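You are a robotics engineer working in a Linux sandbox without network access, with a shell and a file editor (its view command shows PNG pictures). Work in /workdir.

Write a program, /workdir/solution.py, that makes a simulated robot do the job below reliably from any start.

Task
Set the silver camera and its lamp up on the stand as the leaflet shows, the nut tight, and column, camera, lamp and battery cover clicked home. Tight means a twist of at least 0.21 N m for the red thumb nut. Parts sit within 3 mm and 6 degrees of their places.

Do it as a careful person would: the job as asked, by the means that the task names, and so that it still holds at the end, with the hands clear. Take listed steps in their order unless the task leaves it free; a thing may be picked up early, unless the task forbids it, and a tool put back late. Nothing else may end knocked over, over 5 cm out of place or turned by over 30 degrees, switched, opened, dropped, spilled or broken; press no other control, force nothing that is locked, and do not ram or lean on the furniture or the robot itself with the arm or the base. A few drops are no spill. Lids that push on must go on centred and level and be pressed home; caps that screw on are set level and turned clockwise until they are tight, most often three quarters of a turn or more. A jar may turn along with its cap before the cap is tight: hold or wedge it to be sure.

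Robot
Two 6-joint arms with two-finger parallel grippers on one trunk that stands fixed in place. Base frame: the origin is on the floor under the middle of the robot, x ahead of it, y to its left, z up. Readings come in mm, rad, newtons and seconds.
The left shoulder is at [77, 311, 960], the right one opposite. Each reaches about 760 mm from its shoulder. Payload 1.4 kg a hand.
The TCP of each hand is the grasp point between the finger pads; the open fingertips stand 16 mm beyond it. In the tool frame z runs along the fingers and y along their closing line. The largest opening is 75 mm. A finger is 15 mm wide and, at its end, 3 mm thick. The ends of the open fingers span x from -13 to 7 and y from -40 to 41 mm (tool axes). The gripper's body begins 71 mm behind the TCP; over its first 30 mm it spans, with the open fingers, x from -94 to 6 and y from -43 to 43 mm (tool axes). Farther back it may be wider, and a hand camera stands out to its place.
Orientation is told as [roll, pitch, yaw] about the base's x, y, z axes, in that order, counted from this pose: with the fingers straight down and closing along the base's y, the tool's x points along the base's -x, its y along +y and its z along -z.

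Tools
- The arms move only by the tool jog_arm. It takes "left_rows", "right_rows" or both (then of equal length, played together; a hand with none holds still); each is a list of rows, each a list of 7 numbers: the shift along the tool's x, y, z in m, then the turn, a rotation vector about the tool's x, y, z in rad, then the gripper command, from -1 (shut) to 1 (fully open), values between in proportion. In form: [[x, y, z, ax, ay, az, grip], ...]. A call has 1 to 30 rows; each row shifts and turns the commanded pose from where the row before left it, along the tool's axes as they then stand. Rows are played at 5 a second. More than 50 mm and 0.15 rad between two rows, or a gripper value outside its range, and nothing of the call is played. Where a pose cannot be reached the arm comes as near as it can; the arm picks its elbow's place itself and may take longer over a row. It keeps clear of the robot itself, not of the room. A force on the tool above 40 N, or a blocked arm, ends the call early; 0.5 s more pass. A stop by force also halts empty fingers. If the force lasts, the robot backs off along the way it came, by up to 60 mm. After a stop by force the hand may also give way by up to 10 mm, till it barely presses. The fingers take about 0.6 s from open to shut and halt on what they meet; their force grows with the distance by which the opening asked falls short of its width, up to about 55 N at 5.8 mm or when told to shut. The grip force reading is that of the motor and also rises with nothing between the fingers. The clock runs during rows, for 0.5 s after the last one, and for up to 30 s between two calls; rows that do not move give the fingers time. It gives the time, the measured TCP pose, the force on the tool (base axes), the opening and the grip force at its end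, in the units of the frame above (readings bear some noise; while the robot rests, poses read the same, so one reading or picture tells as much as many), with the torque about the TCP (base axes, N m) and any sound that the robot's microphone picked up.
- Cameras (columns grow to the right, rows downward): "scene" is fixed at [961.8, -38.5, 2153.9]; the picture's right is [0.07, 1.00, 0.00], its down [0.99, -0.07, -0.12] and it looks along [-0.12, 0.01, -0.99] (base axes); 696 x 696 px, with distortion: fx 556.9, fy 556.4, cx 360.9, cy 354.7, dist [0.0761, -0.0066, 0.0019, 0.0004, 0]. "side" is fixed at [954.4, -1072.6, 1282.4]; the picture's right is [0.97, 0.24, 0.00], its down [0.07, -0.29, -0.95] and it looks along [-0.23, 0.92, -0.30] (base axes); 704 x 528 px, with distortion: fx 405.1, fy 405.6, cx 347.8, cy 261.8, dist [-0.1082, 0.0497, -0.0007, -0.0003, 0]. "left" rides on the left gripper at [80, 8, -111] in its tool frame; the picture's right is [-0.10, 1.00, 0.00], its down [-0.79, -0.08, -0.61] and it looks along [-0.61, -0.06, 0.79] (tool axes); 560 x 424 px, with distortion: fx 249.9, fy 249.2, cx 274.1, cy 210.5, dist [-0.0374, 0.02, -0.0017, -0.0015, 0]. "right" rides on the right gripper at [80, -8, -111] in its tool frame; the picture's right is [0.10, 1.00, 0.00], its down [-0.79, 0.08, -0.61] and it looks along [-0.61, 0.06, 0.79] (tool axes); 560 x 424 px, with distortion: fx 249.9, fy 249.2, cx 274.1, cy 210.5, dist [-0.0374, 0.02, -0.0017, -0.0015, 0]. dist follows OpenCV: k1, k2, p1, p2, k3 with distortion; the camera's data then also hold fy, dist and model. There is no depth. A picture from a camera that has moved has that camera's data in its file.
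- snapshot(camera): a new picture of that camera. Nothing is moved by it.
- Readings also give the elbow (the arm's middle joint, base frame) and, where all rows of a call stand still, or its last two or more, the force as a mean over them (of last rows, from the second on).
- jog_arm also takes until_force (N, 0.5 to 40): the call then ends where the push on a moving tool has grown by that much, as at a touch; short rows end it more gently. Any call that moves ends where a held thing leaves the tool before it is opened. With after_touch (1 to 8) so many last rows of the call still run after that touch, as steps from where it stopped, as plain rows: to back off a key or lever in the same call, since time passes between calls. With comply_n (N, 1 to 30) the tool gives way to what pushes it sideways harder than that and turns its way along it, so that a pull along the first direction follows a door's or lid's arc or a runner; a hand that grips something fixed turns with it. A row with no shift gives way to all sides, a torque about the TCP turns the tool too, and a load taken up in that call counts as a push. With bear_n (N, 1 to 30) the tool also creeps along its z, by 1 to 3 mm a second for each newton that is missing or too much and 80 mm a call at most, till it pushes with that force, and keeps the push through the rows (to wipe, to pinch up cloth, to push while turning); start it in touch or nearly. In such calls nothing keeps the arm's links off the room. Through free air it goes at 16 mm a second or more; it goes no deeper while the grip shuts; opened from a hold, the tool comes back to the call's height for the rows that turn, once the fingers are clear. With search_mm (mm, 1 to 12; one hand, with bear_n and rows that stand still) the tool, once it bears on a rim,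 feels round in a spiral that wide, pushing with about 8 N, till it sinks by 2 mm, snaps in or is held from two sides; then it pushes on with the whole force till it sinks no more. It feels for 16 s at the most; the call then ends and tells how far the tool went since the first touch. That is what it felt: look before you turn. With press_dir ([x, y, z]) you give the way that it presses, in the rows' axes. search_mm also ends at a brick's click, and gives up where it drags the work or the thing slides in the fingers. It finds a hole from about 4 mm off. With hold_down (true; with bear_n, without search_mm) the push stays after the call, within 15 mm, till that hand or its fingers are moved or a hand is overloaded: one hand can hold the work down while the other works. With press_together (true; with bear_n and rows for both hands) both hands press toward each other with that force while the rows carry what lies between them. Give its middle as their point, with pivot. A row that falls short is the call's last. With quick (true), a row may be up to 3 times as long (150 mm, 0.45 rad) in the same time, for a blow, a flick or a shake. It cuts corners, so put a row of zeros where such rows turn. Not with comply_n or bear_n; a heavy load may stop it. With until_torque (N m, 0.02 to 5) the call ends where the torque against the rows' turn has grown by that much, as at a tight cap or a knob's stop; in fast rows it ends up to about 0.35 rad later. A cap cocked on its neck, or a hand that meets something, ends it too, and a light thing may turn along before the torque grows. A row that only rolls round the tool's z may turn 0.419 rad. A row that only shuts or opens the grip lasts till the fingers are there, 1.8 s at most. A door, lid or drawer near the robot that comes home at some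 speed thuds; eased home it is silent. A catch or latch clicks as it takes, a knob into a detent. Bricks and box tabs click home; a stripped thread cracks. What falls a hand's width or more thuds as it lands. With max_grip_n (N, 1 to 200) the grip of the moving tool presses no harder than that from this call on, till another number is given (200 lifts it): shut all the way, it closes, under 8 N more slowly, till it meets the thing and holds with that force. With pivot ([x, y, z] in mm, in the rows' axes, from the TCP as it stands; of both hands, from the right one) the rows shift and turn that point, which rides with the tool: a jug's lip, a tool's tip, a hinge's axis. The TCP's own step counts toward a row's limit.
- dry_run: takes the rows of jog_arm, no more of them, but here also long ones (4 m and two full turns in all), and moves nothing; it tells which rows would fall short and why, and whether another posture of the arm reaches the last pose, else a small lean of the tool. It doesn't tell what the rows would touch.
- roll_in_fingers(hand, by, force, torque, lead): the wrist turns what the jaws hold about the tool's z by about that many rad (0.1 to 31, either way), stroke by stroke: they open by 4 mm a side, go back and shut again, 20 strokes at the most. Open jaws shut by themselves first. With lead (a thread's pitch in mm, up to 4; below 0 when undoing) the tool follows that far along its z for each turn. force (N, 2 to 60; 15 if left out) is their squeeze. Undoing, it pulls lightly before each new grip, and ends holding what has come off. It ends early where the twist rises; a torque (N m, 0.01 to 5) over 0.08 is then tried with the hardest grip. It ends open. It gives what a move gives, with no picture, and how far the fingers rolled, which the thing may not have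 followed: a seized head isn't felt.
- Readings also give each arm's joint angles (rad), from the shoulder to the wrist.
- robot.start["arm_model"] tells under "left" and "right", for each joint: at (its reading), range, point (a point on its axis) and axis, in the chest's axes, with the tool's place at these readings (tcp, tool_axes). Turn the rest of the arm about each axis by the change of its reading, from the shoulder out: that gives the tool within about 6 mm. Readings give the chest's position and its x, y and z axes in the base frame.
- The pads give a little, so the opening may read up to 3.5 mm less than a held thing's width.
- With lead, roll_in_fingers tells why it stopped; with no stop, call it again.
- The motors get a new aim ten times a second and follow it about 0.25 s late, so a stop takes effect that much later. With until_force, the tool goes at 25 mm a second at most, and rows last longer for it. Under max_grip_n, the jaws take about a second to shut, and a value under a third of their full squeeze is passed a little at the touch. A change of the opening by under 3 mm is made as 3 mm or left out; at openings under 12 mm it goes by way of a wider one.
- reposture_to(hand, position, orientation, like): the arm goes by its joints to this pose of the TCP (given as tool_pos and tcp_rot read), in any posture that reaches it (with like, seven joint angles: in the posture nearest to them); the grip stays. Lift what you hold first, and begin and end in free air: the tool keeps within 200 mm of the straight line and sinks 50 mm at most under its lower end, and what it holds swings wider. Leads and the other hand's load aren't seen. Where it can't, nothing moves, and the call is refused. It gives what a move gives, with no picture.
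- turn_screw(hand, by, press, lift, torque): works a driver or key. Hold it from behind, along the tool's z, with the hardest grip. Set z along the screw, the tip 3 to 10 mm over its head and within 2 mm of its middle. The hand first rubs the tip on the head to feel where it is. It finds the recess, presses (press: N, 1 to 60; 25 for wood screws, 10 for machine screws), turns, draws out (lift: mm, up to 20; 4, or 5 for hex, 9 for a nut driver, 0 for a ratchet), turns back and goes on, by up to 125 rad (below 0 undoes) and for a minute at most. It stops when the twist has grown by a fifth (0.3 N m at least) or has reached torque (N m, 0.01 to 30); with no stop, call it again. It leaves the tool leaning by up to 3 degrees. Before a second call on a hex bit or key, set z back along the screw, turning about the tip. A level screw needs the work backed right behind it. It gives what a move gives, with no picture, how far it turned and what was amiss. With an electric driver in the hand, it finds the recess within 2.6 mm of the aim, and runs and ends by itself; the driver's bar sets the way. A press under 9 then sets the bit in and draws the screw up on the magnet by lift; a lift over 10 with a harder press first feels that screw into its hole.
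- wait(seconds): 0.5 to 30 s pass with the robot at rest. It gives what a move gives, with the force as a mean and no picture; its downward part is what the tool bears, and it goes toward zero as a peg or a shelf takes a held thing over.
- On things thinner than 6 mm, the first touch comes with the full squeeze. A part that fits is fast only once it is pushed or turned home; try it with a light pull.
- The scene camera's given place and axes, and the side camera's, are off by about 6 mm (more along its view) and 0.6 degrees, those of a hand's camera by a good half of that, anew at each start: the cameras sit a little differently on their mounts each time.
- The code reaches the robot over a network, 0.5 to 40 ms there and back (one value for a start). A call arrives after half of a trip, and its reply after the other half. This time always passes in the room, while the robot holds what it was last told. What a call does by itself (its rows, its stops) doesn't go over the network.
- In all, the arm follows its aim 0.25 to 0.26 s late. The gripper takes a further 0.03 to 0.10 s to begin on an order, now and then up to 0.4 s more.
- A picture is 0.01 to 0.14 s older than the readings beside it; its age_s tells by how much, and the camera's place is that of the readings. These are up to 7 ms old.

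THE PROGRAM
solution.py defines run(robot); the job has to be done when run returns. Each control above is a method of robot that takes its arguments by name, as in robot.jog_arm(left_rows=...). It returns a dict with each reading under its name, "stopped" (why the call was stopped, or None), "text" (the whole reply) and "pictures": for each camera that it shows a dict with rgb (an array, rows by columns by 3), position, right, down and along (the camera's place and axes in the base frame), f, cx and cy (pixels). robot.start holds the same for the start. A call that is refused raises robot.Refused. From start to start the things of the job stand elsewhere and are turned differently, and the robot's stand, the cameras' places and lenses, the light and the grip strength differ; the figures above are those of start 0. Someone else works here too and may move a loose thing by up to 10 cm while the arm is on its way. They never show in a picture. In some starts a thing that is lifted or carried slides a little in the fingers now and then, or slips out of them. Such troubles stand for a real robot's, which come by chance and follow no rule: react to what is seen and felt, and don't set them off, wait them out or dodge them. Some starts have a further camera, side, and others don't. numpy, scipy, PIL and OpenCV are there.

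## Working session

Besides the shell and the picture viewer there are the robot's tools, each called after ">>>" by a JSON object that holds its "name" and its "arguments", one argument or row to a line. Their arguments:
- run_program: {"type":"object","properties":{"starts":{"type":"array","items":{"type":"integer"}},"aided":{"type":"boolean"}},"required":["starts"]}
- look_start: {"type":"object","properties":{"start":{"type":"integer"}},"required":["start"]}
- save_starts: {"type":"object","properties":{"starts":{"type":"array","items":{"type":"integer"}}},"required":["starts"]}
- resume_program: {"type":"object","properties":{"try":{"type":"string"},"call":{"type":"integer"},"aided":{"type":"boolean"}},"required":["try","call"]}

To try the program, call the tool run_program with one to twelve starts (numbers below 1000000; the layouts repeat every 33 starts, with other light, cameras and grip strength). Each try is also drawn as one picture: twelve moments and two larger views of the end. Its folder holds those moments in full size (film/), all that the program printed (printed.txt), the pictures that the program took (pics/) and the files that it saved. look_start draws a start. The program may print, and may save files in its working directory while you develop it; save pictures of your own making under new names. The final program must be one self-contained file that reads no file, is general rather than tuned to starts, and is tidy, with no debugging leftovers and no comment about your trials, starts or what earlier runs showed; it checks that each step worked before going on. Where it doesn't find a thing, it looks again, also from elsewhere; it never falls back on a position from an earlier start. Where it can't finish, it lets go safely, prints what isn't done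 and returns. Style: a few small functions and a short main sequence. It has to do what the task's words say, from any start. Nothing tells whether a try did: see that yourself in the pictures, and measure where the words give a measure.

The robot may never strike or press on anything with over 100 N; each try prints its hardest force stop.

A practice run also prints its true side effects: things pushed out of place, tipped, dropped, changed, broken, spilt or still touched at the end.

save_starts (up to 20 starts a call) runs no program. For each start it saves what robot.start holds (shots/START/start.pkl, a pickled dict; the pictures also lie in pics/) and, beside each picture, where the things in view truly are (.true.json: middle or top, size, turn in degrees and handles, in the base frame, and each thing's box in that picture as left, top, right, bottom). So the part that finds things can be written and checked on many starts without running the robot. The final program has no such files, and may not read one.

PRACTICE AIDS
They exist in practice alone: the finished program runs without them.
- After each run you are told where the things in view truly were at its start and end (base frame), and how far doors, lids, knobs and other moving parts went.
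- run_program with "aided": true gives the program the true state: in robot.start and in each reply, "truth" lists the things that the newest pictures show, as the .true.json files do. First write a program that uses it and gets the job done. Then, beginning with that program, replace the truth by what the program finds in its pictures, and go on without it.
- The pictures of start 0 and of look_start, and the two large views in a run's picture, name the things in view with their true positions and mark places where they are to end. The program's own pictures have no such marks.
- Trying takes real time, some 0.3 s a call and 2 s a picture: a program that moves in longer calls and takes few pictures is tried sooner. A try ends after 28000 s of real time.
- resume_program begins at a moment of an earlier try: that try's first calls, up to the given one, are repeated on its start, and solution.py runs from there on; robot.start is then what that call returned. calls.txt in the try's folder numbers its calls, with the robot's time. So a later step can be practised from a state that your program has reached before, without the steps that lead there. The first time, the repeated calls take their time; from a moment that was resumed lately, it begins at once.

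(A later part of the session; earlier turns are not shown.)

>>> {"name": "run_program", "arguments": {
  "starts": [139,140,141,142,143,144]
}}

```text
start 139: the program ran to its end; ended at 1929 s after 1086 calls; force stops 0; side effects: none; picture: runs/071_start139/film.png
truly, at the start (base frame, mm): photo stand foot middle [516.0, 20.0, 782.0], turned -102.0 degrees; camera bracket middle [362.0, 30.0, 777.0], turned -86.0 degrees; green battery middle [369.0, -352.0, 785.0], turned 103.0 degrees; green battery middle [330.0, -126.0, 785.0], turned 140.0 degrees; amber filter middle [419.0, -169.0, 807.0], turned -86.0 degrees; white diffuser middle [428.0, -258.0, 816.0], turned -86.0 degrees; square column middle [499.0, -148.0, 831.0], turned -86.0 degrees; red thumb nut middle [339.0, 200.0, 768.0], turned -138.0 degrees; silver camera middle [544.0, 203.0, 782.0], turned 0.0 degrees; black photo lamp middle [432.0, 216.0, 795.0], turned -117.0 degrees; blue battery cover middle [352.0, 280.0, 766.0], turned 107.0 degrees; bracket rest middle [398.0, 35.0, 767.0], turned -86.0 degrees; blue washing bowl middle [540.0, -480.0, 801.0], turned 0.0 degrees; camera parts holder middle [458.0, -211.0, 771.0], turned -86.0 degrees
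truly, at the end (base frame, mm): photo stand foot middle [516.0, 20.0, 782.0], turned -102.0 degrees; camera bracket middle [515.0, 19.0, 891.0], turned -101.0 degrees; green battery middle [507.0, -25.0, 944.0], turned 157.0 degrees; green battery middle [500.0, -54.0, 944.0], turned -157.0 degrees; amber filter middle [484.0, -36.0, 938.0], turned -102.0 degrees; white diffuser middle [476.0, -34.0, 946.0], turned -102.0 degrees; square column middle [516.0, 20.0, 837.0], turned -102.0 degrees; red thumb nut middle [516.0, 20.0, 900.0], turned 135.0 degrees; silver camera middle [522.0, 87.0, 921.0], turned -101.0 degrees; black photo lamp middle [495.0, -38.0, 926.0], turned -102.0 degrees; blue battery cover middle [503.0, -39.0, 968.0], turned 78.0 degrees; camera parts holder middle [459.0, -211.0, 771.0], turned -86.0 degrees; blue washing bowl middle [540.0, -480.0, 801.0], turned 0.0 degrees; photo stand leaflet middle [605.0, 478.0, 893.0], turned -48.0 degrees; bracket rest middle [398.0, 35.0, 767.0], turned -87.0 degrees
Trouble: the bracket cannot be brought to its place as it lay.
Trouble: the bracket cannot be brought to its place as it lay.
Trouble: the bracket cannot be brought to its place as it lay.
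Trouble: the bracket cannot be brought to its place as it lay.
Trouble: the bracket cannot be brought to its place as it lay.

start 140: the program ran to its end; ended at 1940 s after 1233 calls; force stops 0; side effects: none; picture: runs/071_start140/film.png
truly, at the start (base frame, mm): photo stand foot middle [511.0, 58.0, 782.0], turned -80.0 degrees; camera bracket middle [368.0, 78.0, 782.0], turned -94.0 degrees; green battery middle [582.0, -73.0, 785.0], turned 56.0 degrees; green battery middle [366.0, -298.0, 785.0], turned -147.0 degrees; amber filter middle [405.0, -130.0, 807.0], turned -90.0 degrees; white diffuser middle [408.0, -220.0, 816.0], turned -90.0 degrees; square column middle [486.0, -115.0, 831.0], turned -90.0 degrees; red thumb nut middle [394.0, 252.0, 768.0], turned 117.0 degrees; silver camera middle [537.0, 244.0, 790.0], turned -90.0 degrees; black photo lamp middle [468.0, 281.0, 795.0], turned -97.0 degrees; blue battery cover middle [354.0, 329.0, 766.0], turned 85.0 degrees; blue washing bowl middle [540.0, -430.0, 801.0], turned 0.0 degrees; camera parts holder middle [441.0, -175.0, 771.0], turned -90.0 degrees; photo stand leaflet middle [605.0, 528.0, 893.0], turned -48.0 degrees
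truly, at the end (base frame, mm): photo stand foot middle [511.0, 58.0, 782.0], turned -80.0 degrees; camera bracket middle [511.0, 58.0, 891.0], turned -80.0 degrees; green battery middle [523.0, -15.0, 944.0], turned 23.0 degrees; green battery middle [518.0, 14.0, 944.0], turned -91.0 degrees; amber filter middle [501.0, -4.0, 938.0], turned -80.0 degrees; white diffuser middle [390.0, 324.0, 761.0], turned 155.0 degrees; square column middle [511.0, 58.0, 837.0], turned -80.0 degrees; red thumb nut middle [511.0, 58.0, 900.0], turned 11.0 degrees; silver camera middle [537.0, 244.0, 790.0], turned -90.0 degrees; black photo lamp middle [512.0, -2.0, 926.0], turned -80.0 degrees; blue battery cover middle [521.0, -1.0, 968.0], turned -80.0 degrees; camera parts holder middle [441.0, -175.0, 771.0], turned -90.0 degrees; blue washing bowl middle [540.0, -430.0, 801.0], turned 0.0 degrees; bracket rest middle [368.0, 78.0, 767.0], turned -94.0 degrees; photo stand leaflet middle [605.0, 528.0, 893.0], turned -48.0 degrees
Trouble: the diffuser does not go in.
Trouble: the diffuser does not go in.
Trouble: the diffuser cannot be brought to its place as it lay.
Trouble: the diffuser cannot be brought to its place as it lay.
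Trouble: the diffuser cannot be brought to its place as it lay.
Trouble: the diffuser cannot be brought to its place as it lay.
Trouble: the diffuser cannot be brought to its place as it lay.
Trouble: the diffuser cannot be brought to its place as it lay.
Trouble: the diffuser cannot be brought to its place as it lay.
Trouble: the diffuser cannot be brought to its place as it lay.
Trouble: the diffuser cannot be brought to its place as it lay.
Trouble: the diffuser cannot be brought to its place as it lay.
GAVE UP at step 9

start 141: the program ran to its end; ended at 1539 s after 962 calls; force stops 0; side effects: none; picture: runs/071_start141/film.png
truly, at the start (base frame, mm): photo stand foot middle [511.0, 8.0, 782.0], turned -78.0 degrees; camera bracket middle [380.0, -21.0, 782.0], turned -85.0 degrees; green battery middle [457.0, -117.0, 785.0], turned -111.0 degrees; green battery middle [357.0, -185.0, 785.0], turned 74.0 degrees; amber filter middle [434.0, -192.0, 807.0], turned -96.0 degrees; white diffuser middle [426.0, -282.0, 816.0], turned -96.0 degrees; square column middle [516.0, -187.0, 831.0], turned -96.0 degrees; red thumb nut middle [590.0, 142.0, 768.0], turned -96.0 degrees; silver camera middle [524.0, 180.0, 782.0], turned 89.0 degrees; black photo lamp middle [446.0, 231.0, 795.0], turned -88.0 degrees; blue battery cover middle [366.0, 191.0, 766.0], turned -46.0 degrees; photo stand leaflet middle [605.0, 478.0, 893.0], turned -48.0 degrees; blue washing bowl middle [540.0, -480.0, 801.0], turned 0.0 degrees; camera parts holder middle [465.0, -241.0, 771.0], turned -96.0 degrees
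truly, at the end (base frame, mm): photo stand foot middle [511.0, 8.0, 782.0], turned -78.0 degrees; camera bracket middle [511.0, 8.0, 891.0], turned -78.0 degrees; green battery middle [520.0, -36.0, 944.0], turned -110.0 degrees; green battery middle [526.0, -66.0, 944.0], turned 17.0 degrees; amber filter middle [503.0, -55.0, 938.0], turned -78.0 degrees; white diffuser middle [496.0, -57.0, 946.0], turned -78.0 degrees; square column middle [511.0, 8.0, 837.0], turned -78.0 degrees; red thumb nut middle [511.0, 8.0, 900.0], turned -158.0 degrees; silver camera middle [491.0, 73.0, 921.0], turned -77.0 degrees; black photo lamp middle [514.0, -53.0, 926.0], turned -78.0 degrees; blue battery cover middle [523.0, -51.0, 968.0], turned -78.0 degrees; camera parts holder middle [464.0, -241.0, 771.0], turned -97.0 degrees; blue washing bowl middle [540.0, -480.0, 801.0], turned 0.0 degrees; photo stand leaflet middle [605.0, 478.0, 893.0], turned -48.0 degrees

start 142: the program ran to its end; ended at 1534 s after 927 calls; force stops 0; side effects: none; picture: runs/071_start142/film.png
truly, at the start (base frame, mm): photo stand foot middle [519.0, -92.0, 782.0], turned -101.0 degrees; camera bracket middle [397.0, -103.0, 782.0], turned -84.0 degrees; green battery middle [507.0, -217.0, 785.0], turned -3.0 degrees; green battery middle [504.0, -438.0, 785.0], turned 49.0 degrees; amber filter middle [401.0, -292.0, 807.0], turned -94.0 degrees; white diffuser middle [397.0, -381.0, 816.0], turned -94.0 degrees; square column middle [483.0, -282.0, 831.0], turned -94.0 degrees; red thumb nut middle [448.0, 57.0, 768.0], turned 115.0 degrees; silver camera middle [541.0, 89.0, 782.0], turned -152.0 degrees; black photo lamp middle [442.0, 140.0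, 795.0], turned -90.0 degrees; blue battery cover middle [351.0, 249.0, 766.0], turned 65.0 degrees; camera parts holder middle [434.0, -339.0, 771.0], turned -94.0 degrees; photo stand leaflet middle [608.0, 386.0, 893.0], turned -49.0 degrees; blue washing bowl middle [540.0, -580.0, 801.0], turned 0.0 degrees
truly, at the end (base frame, mm): photo stand foot middle [519.0, -92.0, 782.0], turned -101.0 degrees; camera bracket middle [519.0, -92.0, 891.0], turned -99.0 degrees; green battery middle [512.0, -136.0, 944.0], turned -23.0 degrees; green battery middle [508.0, -166.0, 944.0], turned -170.0 degrees; amber filter middle [490.0, -148.0, 938.0], turned -99.0 degrees; white diffuser middle [482.0, -147.0, 946.0], turned -99.0 degrees; square column middle [519.0, -92.0, 837.0], turned -101.0 degrees; red thumb nut middle [519.0, -92.0, 900.0], turned 53.0 degrees; silver camera middle [523.0, -23.0, 921.0], turned -98.0 degrees; black photo lamp middle [501.0, -150.0, 926.0], turned -99.0 degrees; blue battery cover middle [510.0, -151.0, 968.0], turned 82.0 degrees; camera parts holder middle [434.0, -339.0, 771.0], turned -94.0 degrees; bracket rest middle [397.0, -103.0, 767.0], turned -84.0 degrees; photo stand leaflet middle [608.0, 386.0, 893.0], turned -49.0 degrees; blue washing bowl middle [540.0, -580.0, 801.0], turned 0.0 degrees

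start 143: the program ran to its end; ended at 1561 s after 1004 calls; force stops 0; side effects: none; picture: runs/071_start143/film.png
truly, at the start (base frame, mm): photo stand foot middle [533.0, -102.0, 782.0], turned -93.0 degrees; camera bracket middle [397.0, -23.0, 782.0], turned -107.0 degrees; green battery middle [580.0, -267.0, 785.0], turned 40.0 degrees; green battery middle [373.0, -195.0, 785.0], turned -157.0 degrees; amber filter middle [403.0, -288.0, 807.0], turned -89.0 degrees; white diffuser middle [407.0, -378.0, 816.0], turned -89.0 degrees; square column middle [484.0, -272.0, 831.0], turned -89.0 degrees; red thumb nut middle [356.0, 148.0, 768.0], turned 33.0 degrees; silver camera middle [566.0, 97.0, 790.0], turned -67.0 degrees; black photo lamp middle [434.0, 132.0, 795.0], turned -95.0 degrees; blue battery cover middle [498.0, 85.0, 766.0], turned 88.0 degrees; camera parts holder middle [440.0, -332.0, 771.0], turned -89.0 degrees; photo stand leaflet middle [605.0, 378.0, 893.0], turned -48.0 degrees; bracket rest middle [397.0, -23.0, 767.0], turned -107.0 degrees; blue washing bowl middle [540.0, -580.0, 801.0], turned 0.0 degrees; glass cake dome middle [770.0, -230.0, 862.0], turned 0.0 degrees
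truly, at the end (base frame, mm): photo stand foot middle [533.0, -102.0, 782.0], turned -93.0 degrees; camera bracket middle [533.0, -102.0, 891.0], turned -91.0 degrees; green battery middle [531.0, -177.0, 944.0], turned -32.0 degrees; green battery middle [532.0, -147.0, 944.0], turned -108.0 degrees; amber filter middle [511.0, -162.0, 938.0], turned -92.0 degrees; white diffuser middle [503.0, -162.0, 946.0], turned -91.0 degrees; square column middle [533.0, -102.0, 837.0], turned -93.0 degrees; red thumb nut middle [533.0, -102.0, 900.0], turned -2.0 degrees; silver camera middle [527.0, -34.0, 921.0], turned -92.0 degrees; black photo lamp middle [522.0, -162.0, 926.0], turned -92.0 degrees; blue battery cover middle [531.0, -162.0, 968.0], turned 88.0 degrees; camera parts holder middle [440.0, -332.0, 771.0], turned -89.0 degrees; photo stand leaflet middle [605.0, 378.0, 893.0], turned -48.0 degrees; blue washing bowl middle [540.0, -580.0, 801.0], turned 0.0 degrees

start 144: the program ran to its end; ended at 1639 s after 1012 calls; force stops 0; side effects: none; picture: runs/071_start144/film.png
truly, at the start (base frame, mm): photo stand foot middle [513.0, 71.0, 782.0], turned -86.0 degrees; camera bracket middle [376.0, 99.0, 782.0], turned -80.0 degrees; green battery middle [436.0, -293.0, 785.0], turned 77.0 degrees; green battery middle [530.0, -271.0, 785.0], turned -105.0 degrees; amber filter middle [477.0, -126.0, 807.0], turned -82.0 degrees; white diffuser middle [493.0, -215.0, 816.0], turned -82.0 degrees; square column middle [556.0, -99.0, 831.0], turned -82.0 degrees; red thumb nut middle [500.0, 250.0, 768.0], turned -98.0 degrees; silver camera middle [568.0, 233.0, 782.0], turned 75.0 degrees; black photo lamp middle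 [428.0, 260.0, 784.0], turned 2.0 degrees; blue battery cover middle [359.0, 359.0, 766.0], turned 90.0 degrees; blue washing bowl middle [540.0, -430.0, 801.0], turned 0.0 degrees; photo stand leaflet middle [605.0, 528.0, 893.0], turned -48.0 degrees; camera parts holder middle [520.0, -165.0, 771.0], turned -82.0 degrees
truly, at the end (base frame, mm): photo stand foot middle [513.0, 71.0, 782.0], turned -86.0 degrees; camera bracket middle [513.0, 71.0, 891.0], turned -84.0 degrees; green battery middle [521.0, -4.0, 944.0], turned -148.0 degrees; green battery middle [518.0, 26.0, 944.0], turned 31.0 degrees; amber filter middle [499.0, 9.0, 938.0], turned -84.0 degrees; white diffuser middle [492.0, 8.0, 946.0], turned -84.0 degrees; square column middle [513.0, 71.0, 837.0], turned -86.0 degrees; red thumb nut middle [513.0, 71.0, 900.0], turned -148.0 degrees; silver camera middle [499.0, 138.0, 921.0], turned -84.0 degrees; black photo lamp middle [510.0, 10.0, 926.0], turned -84.0 degrees; blue battery cover middle [519.0, 11.0, 968.0], turned 95.0 degrees; blue washing bowl middle [540.0, -430.0, 801.0], turned 0.0 degrees; bracket rest middle [376.0, 99.0, 767.0], turned -80.0 degrees; camera parts holder middle [520.0, -165.0, 771.0], turned -82.0 degrees; photo stand leaflet middle [605.0, 528.0, 893.0], turned -48.0 degrees
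```

```bash
cd /workdir && cat st.sh; grep -n -E "CHECKPOINT|TROUBLE" runs/071_start140/printed.txt | head -30; awk '/CHECKPOINT 071_140_8/{f=1} f' runs/071_start140/printed.txt | grep -v -E "^     settled" | cut -c1-190 | head -120
```

```text
#!/bin/bash
# st.sh RUN_startS FROM_PIC TO_PIC [extra filter] : log between two pictures
awk -v a=$(printf 'o%03d' $2) -v b=$(printf 'o%03d' $3) 'p{print} $0~"pic "a{p=1} $0~"pic "b{exit}' /workdir/runs/$1*/log.txt | grep -v "^     settled\|^   go \|jog_arm ..stopped${4:+\\|$4}" | sed 's/^ *//; s/ True / T /; s/ False / F /; s/\(\.[0-9]\)[0-9][0-9]\([] ]\)/\1\2/g; s/-0\.0/0/g; s/0\.0\([] ]\)/0\1/g' | cut -c1-${W:-120}
```

```bash
cd /workdir && cat src/k_grasp.py src/n_route.py
```

```text
# ---------------------------------------------------------------- grasps

PAD = np.array([(x, 0, z) for z in np.arange(-12, 16.5, 2) for x in np.arange(6, -26, -2) if x > -9.4 - .7 * (11 - z)])
FINGERTIP = shift(z=-12)

# For each part: the axis that the fingers close along, the width there, and places for the fingertips.
HOLDS = {
    'column': [(X, 22, [(0, 0, z) for z in (25, 55, 78, 90)]), (Y, 16, [(0, 0, z) for z in (25, 55, 78, 90)])],
    'bracket': [(Y, 36, [(x, 0, z) for x in (0, -14, 14, -32, 32) for z in (1, 9)]),
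                (Z, 9, [(x, y, 4.5) for x in (-28, 28) for y in (-3, 3)])],
    'nut': [(X, 30, [(0, y, 10) for y in (-4, 0, 4)])],
    'lamp': [(X, 69.5, [(0, y, z) for y in (1, 6) for z in (20, 40, 52, 58, 62)]),
             (Y, 29, [(x, .4, z) for x in (-12, -6, 0, 6, 12) for z in (50, 57)]),
             (Z, 70, [(x, y, 35) for x in (-24, 0, 24) for y in (-4, 2)])],
    'camera': [(Y, 31, [(-18, 0, 44), (-18, 0, 36), (-25, 0, 42), (-30, 0, 30), (40, 0, 45), (-18, 0, 17), (-27, 0, 15), (40, 0, 11)]),
               (Z, 57.7, [(x, y, 28.8) for x in (-16, 0, 16, 30) for y in (-4, 2)])],
    'cover': [(Y, 26, [(x, 0, z) for x in (-16, -5, 0, 5, 16) for z in (7.3, 9.3, 11.3)]),
              (X, 58, [(0, y, z) for y in (-4, 0, 4) for z in (7.3, 9.3, 11.3, 12.8)]), (Z, 13.6, [(x, 0, 6.8) for x in (-16, 0, 16)])],
    'battery': [(X, 14, [(0, y, z) for y in (0, 3) for z in (10, 24, 34, 39)])],
    'filter': [(Y, 3, [(-3, 0, 73), (3, 0, 73), (-22, 0, 50), (22, 0, 50)]), (X, 21, [(0, y, 73) for y in (-3, 3)]), (X, 64, [(0, 0, 35)])],
    'diffuser': [(Y, 3, [(-3, 0, 88), (3, 0, 88), (-22, 0, 50), (22, 0, 50)]), (X, 21, [(0, y, 86) for y in (-3, 3)]), (X, 64, [(0, 0, 35)])],
}
LENS = 32.7
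LAST_RESORT = {'camera': [(rotation(Y * a * DEG) @ X, LENS, [(11.7, y, 27.3) for y in (-25.8, -27.5)]) for a in range(0, 180, 15)]}
SYMMETRY = {'column': 2, 'cover': 2, 'filter': 2, 'diffuser': 2, **ROUND}


def turns_of(name):
    """The turns about its own axis that leave a part looking the same."""
    count = SYMMETRY.get(name, 1)
    return np.array([turn(Z, 360 * k / count) for k in range(count)])


class Grasps:
    """Ways to hold a part: tool poses in the part's frame, with the width held and a cost for a poor hold."""

    def __init__(self, name, desperate):
        shape, found = SHAPES[name], []
        for axis, width, tips in HOLDS[name] + LAST_RESORT.get(name, []) * desperate:
            across = X if axis is Y else Y
            frames = [pose(tip, np.c_[np.cross(way * axis, across), way * axis, across]) @ turn(Y, a) @ FINGERTIP
                      for tip in tips for way in (1, -1) for a in np.arange(0, 360, 7.5)]
            found += [(T, width) for T in frames]
        T, width = map(np.array, zip(*found))
        part = [(shape, np.eye(4))]
        free = np.min([clearance(hand_clouds('left', T @ shift(z=-back), wide(width)), part, 4) for back in (0, 15, 35)], 0)
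        fits = (free > 1) & (clearance(hand_clouds('left', T, width + 2), part, 4) > .3)
        fits[fits] = clearance(hand_clouds('left', T[fits] @ shift(z=-33), wide(width[fits]) - 14), part, 4) > 2
        T, width, free = (a[fits] for a in (T, width, free))
        pads = [(PAD + Y * side * width[:, None, None] / 2) @ T[:, :3, :3].transpose(0, 2, 1) + T[:, None, :3, 3] for side in (1, -1)]
        touch = np.all([shape.gap(p.reshape(-1, 3)).reshape(len(T), -1) < 1.2 for p in pads], 0)
        area = touch.sum(1)
        centre = np.einsum('nk,nki->ni', touch, (pads[0] + pads[1]) / 2) / area.clip(min=1)[:, None]
        brushes = np.any([clearance(hand_clouds('left', T @ shift(x), width + 2), part, 4) < .3 for x in (-2.5, 2.5)], 0)
        cost = (2.5 / np.sqrt(area.clip(min=1)) + .1 * (4 - free) + .9 * (width > 65) + .8 * brushes
                + .015 * np.linalg.norm(centre[:, :2], axis=1))
        self.T, self.width, self.centre, self.cost = (a[area >= 4] for a in (T, width, centre, cost))


def wide(width):
    """The opening with which to come at a part."""
    return np.minimum(np.maximum(width + 16, 22), 75)


def eased(width):
    """The opening with which to leave a part."""
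    return np.minimum(np.maximum(width + 9, 14), 75)


GRASPS = functools.lru_cache(None)(Grasps)


def ease_of(arm, T, opening, moves, obstacles, least=2.4):
    """The cost of having the tool at each pose T, and at these moves from it; infinite without the least gap (mm)."""
    poses = [move(T) for move in moves]
    postures, slack = map(np.array, zip(*[arm.solve(P) for P in poses]))
    cost = np.where(slack.min(0) > .025 + .02 * least, 2 * (.25 - slack.min(0)).clip(min=0), np.inf)
    gap = np.full(len(T), 12.)
    for q in postures:
        ok = np.isfinite(cost) & (gap > least)
        gap[ok] = np.minimum(gap[ok], clearance(arm_clouds(arm, q[ok], opening[ok]), obstacles, 12, least))
    return np.where(gap > least, cost + .04 * (12 - gap), np.inf)


def back(distance):
    return lambda T: T @ shift(z=-distance)


def up(distance):
    return lambda T: shift(z=distance) @ T
# ---------------------------------------------------------------- from where a part lies to its seat, by one hand or both

MEETINGS = np.array([pose(p, R) for p, R in zip(RANDOM.uniform([330, -90, 990], [450, 90, 1110], (6000, 3)),
                                               Rotation.random(6000, random_state=0).as_matrix())])
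POKES = np.array([turn(Z, azimuth) @ turn(Y, -tilt) @ FINGERS_DOWN @ shift(z=-16) for azimuth in range(-180, 180, 15) for tilt in (0, 20, 40, 55)])


def share_seen(points, eyes, others):
    """For each eye, the share of the points that nothing hides from it."""
    seen = np.ones((len(points), len(eyes)), bool)
    for (row, point), (shape, T) in itertools.product(zip(seen, points), others):
        row[row] = ~shape.hides(apply(inv(T), point), apply(inv(T), eyes[row]), 0)
    return seen.mean(0)


def picking(arm, part, place, T, width, others):
    """For each hold, the cost of picking a part up with it; the hand's camera should see the part on the way."""
    costs = ease_of(arm, place @ T, wide(width), [back(0), back(45), up(35)], others)
    ok = np.isfinite(costs)
    if ok.any():
        eyes = (place @ T[ok] @ shift(z=-45) @ arm.camera.T)[:, :3, 3]
        costs[ok] += 2 * (1 - share_seen(apply(place, core(part.shape)[::3]), eyes, others)) ** 2 + part.missed_from(eyes)
    return costs


def ways_to_take(bench, part, place, others):
    """The holds with which a part at this place can be picked up, the best first."""
    grasps, turns, ways = GRASPS(part.name, False), turns_of(part.name), []
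    T, width, own = (turns[:, None] @ grasps.T).reshape(-1, 4, 4), np.tile(grasps.width, len(turns)), np.tile(grasps.cost, len(turns))
    for arm in bench.arms:
        costs = picking(arm, part, place, T, width, others) + own
        ways += [(costs[i], Hold(arm, T[i], width[i])) for i in np.flatnonzero(costs < np.inf)]
    return [hold for _, hold in sorted(ways, key=first_item)]


def placing(bench, arm, seat, T, width, held=False):
    """For each hold: the cost of seating the part with it, the turn to give the part, and the height to let go at. A hold already taken may be tight."""
    turns, costs = turns_of(seat.part.name), []
    poses = (seat.place() @ turns[:, None] @ T).reshape(-1, 4, 4)
    for height in seat.drops:
        moves = [up(height + (2 if held else -1.5 * seat.snaps)), lambda P: up(height)(back(40)(P)), up(seat.clear)]
        costs.append(ease_of(arm, poses, np.tile(eased(width), len(turns)), moves, obstacles(bench, seat.part), 0 if held else 2.4) + .03 * height)
    costs = np.reshape(costs, (-1, len(T)))
    height, which = np.divmod(costs.argmin(0), len(turns))
    return costs.min(0), turns[which], np.array(seat.drops)[height]


def beside(giver, T, width):
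    """The cost of each of the other hand's holds while the giver still holds on."""
    side, gaps = giver.arm.other.side, np.full(len(T), 12.)
    for mine, theirs, opening, other_opening in ((0, 0, eased(giver.width), wide(width)), (0, 22, giver.width, wide(width)),
                                                 (20, 0, eased(giver.width), width), (0, 45, giver.width, wide(width))):
        ok = gaps > 4
        hand = hand_obstacles(giver.arm.side, giver.T @ shift(z=-mine), opening)
        gaps[ok] = np.minimum(gaps[ok], clearance(hand_clouds(side, T[ok] @ shift(z=-theirs), other_opening[ok]), hand, 12, 4))
    return np.where(gaps > 4, .08 * (12 - gaps), np.inf)


def meeting(bench, part, giver, taker):
    """A pose of the part in free air at which both hands can hold it, or None."""
    solved = [hold.arm.solve(MEETINGS @ hold.T @ shift(z=-away)) for hold in (giver, taker) for away in (0, 45)]
    slack = np.min([slack for _, slack in solved], 0)
    for i in [i for i in np.argsort(-slack)[:25] if slack[i] > .15]:
        mine, theirs = (np.array([q[i] for q, _ in pair]) for pair in (solved[:2], solved[2:]))
        links = arm_obstacles(giver.arm, mine[0], giver.width)[-3:]
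        if (clearance(arm_clouds(giver.arm, mine, 75), obstacles(bench, part)).min() > 25
                and clearance(arm_clouds(taker.arm, theirs, 75), obstacles(bench, part) + links).min() > 25):
            return MEETINGS[i]
    return None


def likeliest(costs, count):
    """The indices of some of the cheapest options, shuffled a little so that they differ."""
    return [i for i in np.argsort(costs + RANDOM.uniform(0, .25, len(costs)))[:count] if np.isfinite(costs[i])]


def plan_route(bench, seat):
    """The holds, one after the other, by which a part gets to its seat (it may be in a hand already), or None."""
    name = seat.part.name
    return route_by(bench, seat, GRASPS(name, False)) or name in LAST_RESORT and route_by(bench, seat, GRASPS(name, True))


def route_by(bench, seat, grasps):
    part = seat.part
    turns = turns_of(part.name)
    T, width, own = (turns[:, None] @ grasps.T).reshape(-1, 4, 4), np.tile(grasps.width, len(turns)), np.tile(grasps.cost, len(turns))
    ends = {arm: np.tile(placing(bench, arm, seat, grasps.T, grasps.width)[0], len(turns)) for arm in bench.arms}

    def onward(giver, hand_overs):
        costs = own + (ends[giver.arm.other] if hand_overs == 1 else 0)
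        some = np.array(likeliest(costs, 500), int)
        costs = costs[some] + beside(giver, T[some], width[some])
        for k in likeliest(costs, 12):
            taker = Hold(giver.arm.other, T[some[k]], width[some[k]])
            place = meeting(bench, part, giver, taker)
            rest = None if place is None else onward(taker, 1) if hand_overs > 1 else (0, [])
            if rest:
                return costs[k] + rest[0] + .7, [taker._replace(meeting=place)] + rest[1]
        return None

    routes, firsts = [], []
    for arm in bench.arms:
        if arm.held is part:
            hold = Hold(arm, inv(part.T), arm.width)
            firsts.append((0, hold))
            routes.append((placing(bench, arm, seat, hold.T[None], np.array([hold.width]), True)[0][0], [hold]))
        elif arm.other.held is not part:
            costs = picking(arm, part, part.place(), T, width, obstacles(bench, part)) + own
            firsts += [(costs[i], Hold(arm, T[i], width[i])) for i in likeliest(costs, 14)]
            routes += [(costs[i] + ends[arm][i], [Hold(arm, T[i], width[i])]) for i in [np.argmin(costs + ends[arm])]]
    routes = [route for route in routes if np.isfinite(route[0])]
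    for hand_overs in (1, 2):
        if not any(cost < 6 * hand_overs for cost, _ in routes):
            found = ((cost, hold, onward(hold, hand_overs)) for cost, hold in sorted(firsts, key=first_item))
            routes += itertools.islice(((cost + rest[0], [hold] + rest[1]) for cost, hold, rest in found if rest), 5)
    cost, route = min(routes, key=first_item, default=(0, []))
    log('ROUTE', part.name, '%.2f' % cost, *[x for h in route for x in (h.arm.side, h.width, (h.T @ inv(FINGERTIP))[:3, 3], h.T[:3, 2])])
    return route


def pushed(part, point, way):
    """Where a part on the table will be when a point of it has been pushed along the way."""
    T, corners = part.place(), apply(part.place(), part.shape.corners)
    sole = corners[corners[:, 2] < corners[:, 2].min() + 1]
    middle, grip = sole.mean(0), .6 * sole[:, :2].var(0).sum()
    for _ in range(8):
        lever = (point - middle)[:2]
        step = pose(point + way / 8) @ pose(R=rotation(Z * (lever[0] * way[1] - lever[1] * way[0]) / 8 / (grip + lever @ lever))) @ pose(-point)
        T, middle, point = step @ T, apply(step, middle), point + way / 8
    return T


def pushes(part):
    """Points low on the sides of a part, or on the raised edge of one that leans, each with the way to push there."""
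    corners = apply(part.place(), part.shape.solids[0][1])
    low, high = corners.min(0), corners.max(0)
    first, sides, offsets = (0, 8, [0]) if part.name in ROUND else (heading(part.place()[:3, 0]), 4, [0, -.7, .7])
    for k, offset in itertools.product(range(sides), offsets):
        ahead, across, _ = turn(Z, first + 360 * k / sides)[:3, :3].T
        depth, lateral = corners @ ahead, corners @ across
        height = max(min(max(low[2], TABLE) + 6, high[2]), corners[depth < depth.min() + 3, 2].min() - 3)
        point = ahead * depth.min() + across * (lateral.mean() + offset * np.ptp(lateral) / 2) + Z * height
        yield from ((point, ahead * length) for length in (25, 42))


def plan_push(bench, part):
    """The arm, the pose of its shut fingers and the push after which the part can best be taken, and the part's new pose."""
    start, options = part.place(), []
    others, nearest = obstacles(bench, part), min(part.centre()[0], bench.foot.centre()[0] - 130)
    for point, way in pushes(part):
        ends = np.array([pushed(part, point, way * share) for share in (.5, 1)])
        tipping = point[2] > TABLE + 11
        room = min(clearance([(PART_CLOUDS[part.name], ends)], others[1:]).min(), clearance([(PART_CLOUDS[part.name], ends[1:])], bench.scenery)[0] - 12)
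        if room < 3 or apply(ends[1], part.shape.middle)[0] < nearest - 30 * tipping:
            continue
        tools = pose(point - 14 * unit(way)) @ POKES
        tools = tools[clearance(hand_clouds('left', pose(5 * unit(way)) @ tools, 0), [(part.shape, start)]) > 0]
        moves = [back(0), back(45), lambda P: pose(way + 7 * unit(way)) @ P]
        cost, arm, tool = min(((costs.min(), arm, tools[costs.argmin()]) for arm in bench.arms if len(tools)
                               for costs in [ease_of(arm, tools, np.zeros(len(tools)), moves, others)]), key=first_item, default=(np.inf,) * 3)
        if cost < np.inf:
            gain = np.log(len(ways_to_take(bench, part, ends[1], others)) + .1) + 3 * tipping + RANDOM.uniform(0, 1)
            options.append((cost - gain, arm, tool, way + 7 * unit(way), ends[1]))
    log('PUSH', part.name, [('%.1f' % o[0], o[3].round().tolist()) for o in sorted(options, key=first_item)][:3])
    return min(options, key=first_item, default=(None,) * 5)[1:]


def nudge(bench, part):
    """Push a part that no hand can take along the table, to where one can; tell whether there was a way to."""
    arm, tool, way, end = plan_push(bench, part)
    if arm is None:
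        return False
    park(bench, arm.other)
    approach(bench, arm, part, inv(part.place()) @ tool, 0)
    arm.line(pose(way) @ arm.place(), step=4)
    part.lay(end, ROUGH)
    arm.line(pose(-way / 5) @ arm.place() @ shift(z=-40), step=8)
    return True


def move_aside(bench, part, taken):
    """Move a loose part to a spot that stays free; tell whether that could be done."""
    for hold in ways_to_take(bench, part, part.place(), obstacles(bench, part))[:24:8]:
        spot = free_spot(bench, part, hold, taken)
        if spot is not None:
            pick_up(bench, part, hold)
            put_down(bench, hold.arm, spot)
            survey(bench)
            return True
    return False


def ways_after(bench, part, seats, *gone):
    """The ways to take a part once these seats are filled and these other parts are gone."""
    built = [(seat.part.shape, seat.final()) for seat in seats]
    return ways_to_take(bench, part, part.place(), obstacles(bench, part, *gone, *[seat.part for seat in seats]) + built)


def neighbours(bench, part):
    """A loose part and the loose parts nearest to it."""
    distances = {p: np.linalg.norm(p.centre() - part.centre()) for p in bench.parts if p.seat and not p.parent}
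    return [p for p in sorted(distances, key=distances.get)[:3] if distances[p] < 200]


def unblock(bench, part, seats=()):
    """Move aside a part that cannot be fetched once these seats are filled, or a neighbour that is in the way."""
    taken = [(p.shape, p.seat.final()) for p in bench.kit.values() if p.seat] + [(part.shape, part.place())]
    return any(move_aside(bench, p, taken) for p in neighbours(bench, part) if p is part or ways_after(bench, part, seats, p))


def hand_over(bench, taker):
    giver = taker.arm.other
    part = giver.held
    go(bench, giver, giver.solve(taker.meeting @ inv(part.T))[0])
    check_held(bench, giver)
    grip(bench, taker.arm, part, taker.T, taker.width)
    giver.held = None
    withdraw(giver)
    check_held(bench, taker.arm)
    park(bench, giver)


def fetch(bench, seat):
    """Get the part into a hand that can seat it, and return that arm."""
    part, route = seat.part, plan_route(bench, seat)
    if not route:
        if isinstance(part.parent, Arm):
            put_down(bench, part.parent)
        elif not (part.parent or unblock(bench, part) or nudge(bench, part)):
            for p in neighbours(bench, part):
                p.known = ROUGH
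        raise Trouble('the %s cannot be brought to its place as it lay' % part.name)
    if not route[0].arm.held:
        pick_up(bench, part, route[0])
    for hold in route[1:]:
        hand_over(bench, hold)
    return route[-1].arm
```

```bash
cd /workdir && grep -n -E "CHECKPOINT|TROUBLE" runs/071_start140/log.txt | sed -n 9,16p; awk '/CHECKPOINT 071_140_8/{f=1} f' runs/071_start140/log.txt | grep -v -E "^     settled|^   go " | sed 's/^ *//; s/ True / T /; s/ False / F /; s/\(\.[0-9]\)[0-9][0-9]\([] ]\)/\1\2/g; s/-0\.0/0/g; s/0\.0\([] ]\)/0\1/g' | cut -c1-130 | head -110
```

```text
687:CHECKPOINT 071_140_7 call 671
761:CHECKPOINT 071_140_8 call 720
862:CHECKPOINT 071_140_9 call 778
1061:TROUBLE the diffuser does not go in call 899
1258:TROUBLE the diffuser does not go in call 1029
1276:TROUBLE the diffuser cannot be brought to its place as it lay call 1047
1300:TROUBLE the diffuser cannot be brought to its place as it lay call 1067
1325:TROUBLE the diffuser cannot be brought to its place as it lay call 1087
CHECKPOINT 071_140_8 call 720
==== STEP 8 call 720 07:09:39 MB 626
ROUTE filter 1.41 right 21 [0 -3.0 73.0] [0 0.8 -0.6]
group holder q 0.55 n 1285 s 0.3 [0.3 -0.3 -0.1 0 0 -0.1]
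fit diffuser T q 0.61 n 179 s 1.1 [0.1 0.1 -0.3 0 0.1 0.1]
fit filter T q 0.75 n 137 s 1.3 [0 -0.1 -0.5 0.7 0 0]
fit bracket T q 0.52 n 128 s 0.6 [0 0 -0.1 0 0 0]
fit lamp T q 0.29 n 101 s 0.6 [-0.1 0 0 0 0 0]
fit column T q 0.68 n 67 s 0.1 [0 0 0 0 0 0]
fit nut T q 0.67 n 20 s 0.2 [0 0 0 0 0 0]
pic o103 call 726
fit bracket T q 0.56 n 190 s 1.0 [0 0 0.2 0 0 0]
fit diffuser T q 0.60 n 178 s 0.6 [0 -0.1 0 0 0 -0.1]
fit filter T q 0.77 n 141 s 0.8 [0 0.1 -0.1 -0.6 -0.1 0]
fit lamp T q 0.33 n 108 s 0.4 [0 0 0 0 0 0]
fit column T q 0.66 n 72 s 0.4 [0 0 0 0 0 0]
fit nut T q 0.66 n 20 s 0.4 [0 0 0 0 0 0]
pic o104 call 728
at grip 14 [0.2 -0.4 -0.2 0.1 0 -0.2] [-3.4 -1.8 1.1]
gripped filter 21.0 52.2 [-3.4 -1.0 0.7]
fit diffuser T q 0.53 n 225 s 0.9 [-0.1 0.2 0.3 0 0 -0.1]
fit filter T q 0.76 n 186 s 1.1 [0 1.2 1.3 0.1 -0.1 -0.5]
fit lamp T q 0.32 n 189 s 0.6 [0.1 0 0 0 0 0]
fit bracket T q 0.60 n 146 s 1.0 [0 0 -0.1 0 0 0]
fit column T q 0.68 n 76 s 0.5 [0 0 0 0 0 0]
fit cover T q 0.80 n 25 s 0.3 [0 0 0 0 0 0]
fit nut T q 0.71 n 21 s 0.4 [0 0 0 0 0 0]
pic o105 call 733
fit filter T q 0.72 n 182 s 1.6 [0 1.3 -0.7 1.9 0 0]
fit lamp T q 0.62 n 103 s 1.3 [0.5 -1.3 -0.7 -0.1 0 -0.1]
fit cover T q 0.47 n 90 s 2.6 [-0.1 -0.4 0.8 0.1 0 0]
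pic o106 call 736
watch 326 seen 1.00 across 1.00 [-40.4 215.6 52.5]
group lamp q 0.57 n 390 s 1.0 [0.2 -0.5 -0.6 0 0 0]
fit lamp T q 0.54 n 178 s 0.8 [0.2 -0.3 0.4 0 0 -0.1]
fit diffuser T q 0.56 n 79 s 0.4 [0 0.1 0 0 0 0]
SLID filter 4 0.48 -> 0.78 [-0.1 -2.6 0.4 -2.6 0 0]
fit filter T q 0.78 n 57 s 0.4 [-0.1 -2.6 0.4 -2.6 0 0]
fit cover T q 0.53 n 56 s 1.2 [-0.1 0.2 -0.4 0 0 0]
pic o107 call 739
group lamp q 0.52 n 195 s 2.0 [-0.3 0.3 0.5 0.1 0.1 0]
fit filter T q 0.62 n 187 s 1.1 [0.2 0.5 0.4 0.1 -0.1 0.1]
fit lamp T q 0.59 n 101 s 1.7 [-0.2 -0.4 -0.2 0.1 0 0]
fit cover T q 0.54 n 91 s 2.2 [0 -0.3 0.5 0.1 0 0]
pic o108 call 740
lined 95 [0.4 0.3 95.7 -0.2 0.2 -0.3] [0.7 0.6 0.8]
lined 84.03391761834305 [0 -0.3 83.6 -0.2 0 -0.1] [1.0 0.8 1.0]
lined 72.36695880917152 [-0.5 1.0 75.2 0.2 -0.3 0.3] [1.1 0.9 1.1]
group lamp q 0.56 n 379 s 1.2 [0 0 -0.2 0 0 0]
fit lamp T q 0.54 n 170 s 0.5 [-0.1 0 0 0 0 0]
fit diffuser T q 0.54 n 79 s 0.4 [0 -0.1 0 0 0 0]
fit filter T q 0.77 n 78 s 0.3 [0 0.1 -0.1 0 0 0]
fit cover T q 0.59 n 57 s 1.1 [0 0.1 -0.3 0 0 0]
pic o109 call 754
group lamp q 0.60 n 391 s 1.7 [1.6 0.1 -0.7 -0.1 0 -0.2]
fit filter T q 0.60 n 186 s 0.8 [0 0.5 0.1 0.1 0 0.1]
fit lamp T q 0.45 n 172 s 1.5 [0.9 -0.1 -0.7 -0.1 0 -0.1]
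fit bracket T q 0.70 n 125 s 0.5 [0 0 0.1 0 0 0]
fit nut T q 0.87 n 57 s 0.7 [0.1 0 0 0 0 0]
pic o110 call 755
lined 60.7 [-0.9 0.6 61.1 -0.1 0.1 0.1] [0.2 0.3 0.3]
lower [-0.1 -0.6 54.0 -0.3 -0.2 0.3] [4.7 3.3 1.0]
lower [-0.1 -0.6 52.7 -0.3 -0.2 0.2] [5.0 3.8 1.6]
lower [-1.0 -0.7 50.6 -0.2 -0.1 0.2] [4.6 4.0 1.9]
lower [-0.3 -0.7 47.3 -0.3 -0.1 0.1] [4.6 3.6 1.4]
lower [0.3 -0.4 44.5 -0.2 -0.1 0.1] [3.3 3.4 1.4]
slide [0.3 -0.4 44.5 -0.2 -0.1 0.1] [3.3 3.4 1.4]
slide [0.1 -1.0 32.3 -0.2 -0.1 0.1] [2.8 2.6 2.3]
slide [0.2 -0.6 23.3 0 -0.1 0.1] [-1.0 0.9 1.8]
slide [0.2 -1.6 2.6 -0.9 -0.5 0] [1.5 1.2 2.8]
slide [1.0 -0.8 1.7 0.1 0 0] [3.7 2.8 4.1]
slide [0 -1.0 2.1 0.2 0 0.1] [-3.2 -3.9 2.6]
slide [0.7 -0.1 1.7 0 -0.1 -0.1] [-4.8 -3.2 3.6]
slide [0.7 0.4 1.7 0.1 0 -0.1] [0.3 0 9.9]
slide [-0.1 -0.1 1.7 0.2 0 0] [-1.6 -1.6 9.6]
fit lamp T q 0.55 n 168 s 1.4 [-0.7 -0.2 -0.6 0 0 -0.1]
fit diffuser T q 0.54 n 81 s 0.4 [0 0.2 0 0 0 0]
fit cover T q 0.78 n 58 s 0.3 [0 0 0 0 0 0]
fit filter T q 0.64 n 50 s 0.6 [0 0.2 1.1 -0.1 0 -0.2]
pic o111 call 777
fit lamp T q 0.44 n 303 s 0.9 [0.8 0.6 0.6 0.1 0 0]
fit bracket T q 0.66 n 194 s 0.8 [0 -0.2 0 0 0 0]
fit filter T q 0.47 n 129 s 0.6 [0 0.4 0.2 0.2 -0.2 0.1]
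fit nut T q 0.65 n 72 s 0.3 [0 0 0 0 0 0]
fit cover T q 0.56 n 62 s 1.3 [0 -0.2 -0.4 0 0 0]
fit column T q 0.92 n 53 s 0.3 [0 0 0 0 0 0.2]
pic o112 call 778
seated filter [True, True] [0 0.4 1.4 0.1 -0.2 -0.2]
CHECKPOINT 071_140_9 call 778
==== STEP 9 call 778 07:10:36 MB 626
ROUTE diffuser 1.03 left 3 [3.0 0 88.0] [0.9 0 -0.4]
group holder q 0.60 n 451 s 0.6 [0.1 0.5 0 0 -0.2 0.1]
fit diffuser T q 0.77 n 111 s 1.0 [0 -0.4 0 0 0.1 -0.9]
pic o113 call 784
fit diffuser T q 0.79 n 117 s 0.6 [0 0 0 -0.1 0 0]
pic o114 call 786
at grip 26 [1.4 1.1 -0.9 0 0 -0.2] [-0.1 0.4 -0.6]
gripped diffuser 2.1 53.8 [-0.1 -0.1 0.1]
fit diffuser T q 0.74 n 120 s 2.7 [8.5 2.0 0.7 -0.3 -4.5 -0.5]
pic o115 call 791
fit diffuser T q 0.79 n 119 s 0.5 [2.6 -0.1 0.2 -0.1 -1.4 -0.1]
fit cover T q 0.84 n 23 s 0.3 [0.2 -0.2 -0.1 0 0 0]
pic o116 call 795
watch 566 seen 0.87 across 0.74 [-112.4 -118.5 -62.9]
group lamp q 0.47 n 1017 s 1.1 [0.2 0.4 0.4 0 0.1 0.1]
fit lamp T q 0.33 n 394 s 1.1 [0.2 0.2 -0.5 -0.1 0 0.1]
fit diffuser T q 0.57 n 180 s 4.2 [-12.7 -0.2 2.7 0.4 6.2 0.2]
fit bracket T q 0.71 n 129 s 2.0 [-0.1 0.2 0.5 0 0 0]
fit column T q 0.75 n 83 s 0.3 [0 0 0 0 0 0]
fit filter T q 0.53 n 79 s 1.1 [0.1 0 0.2 0 0.1 0]
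```

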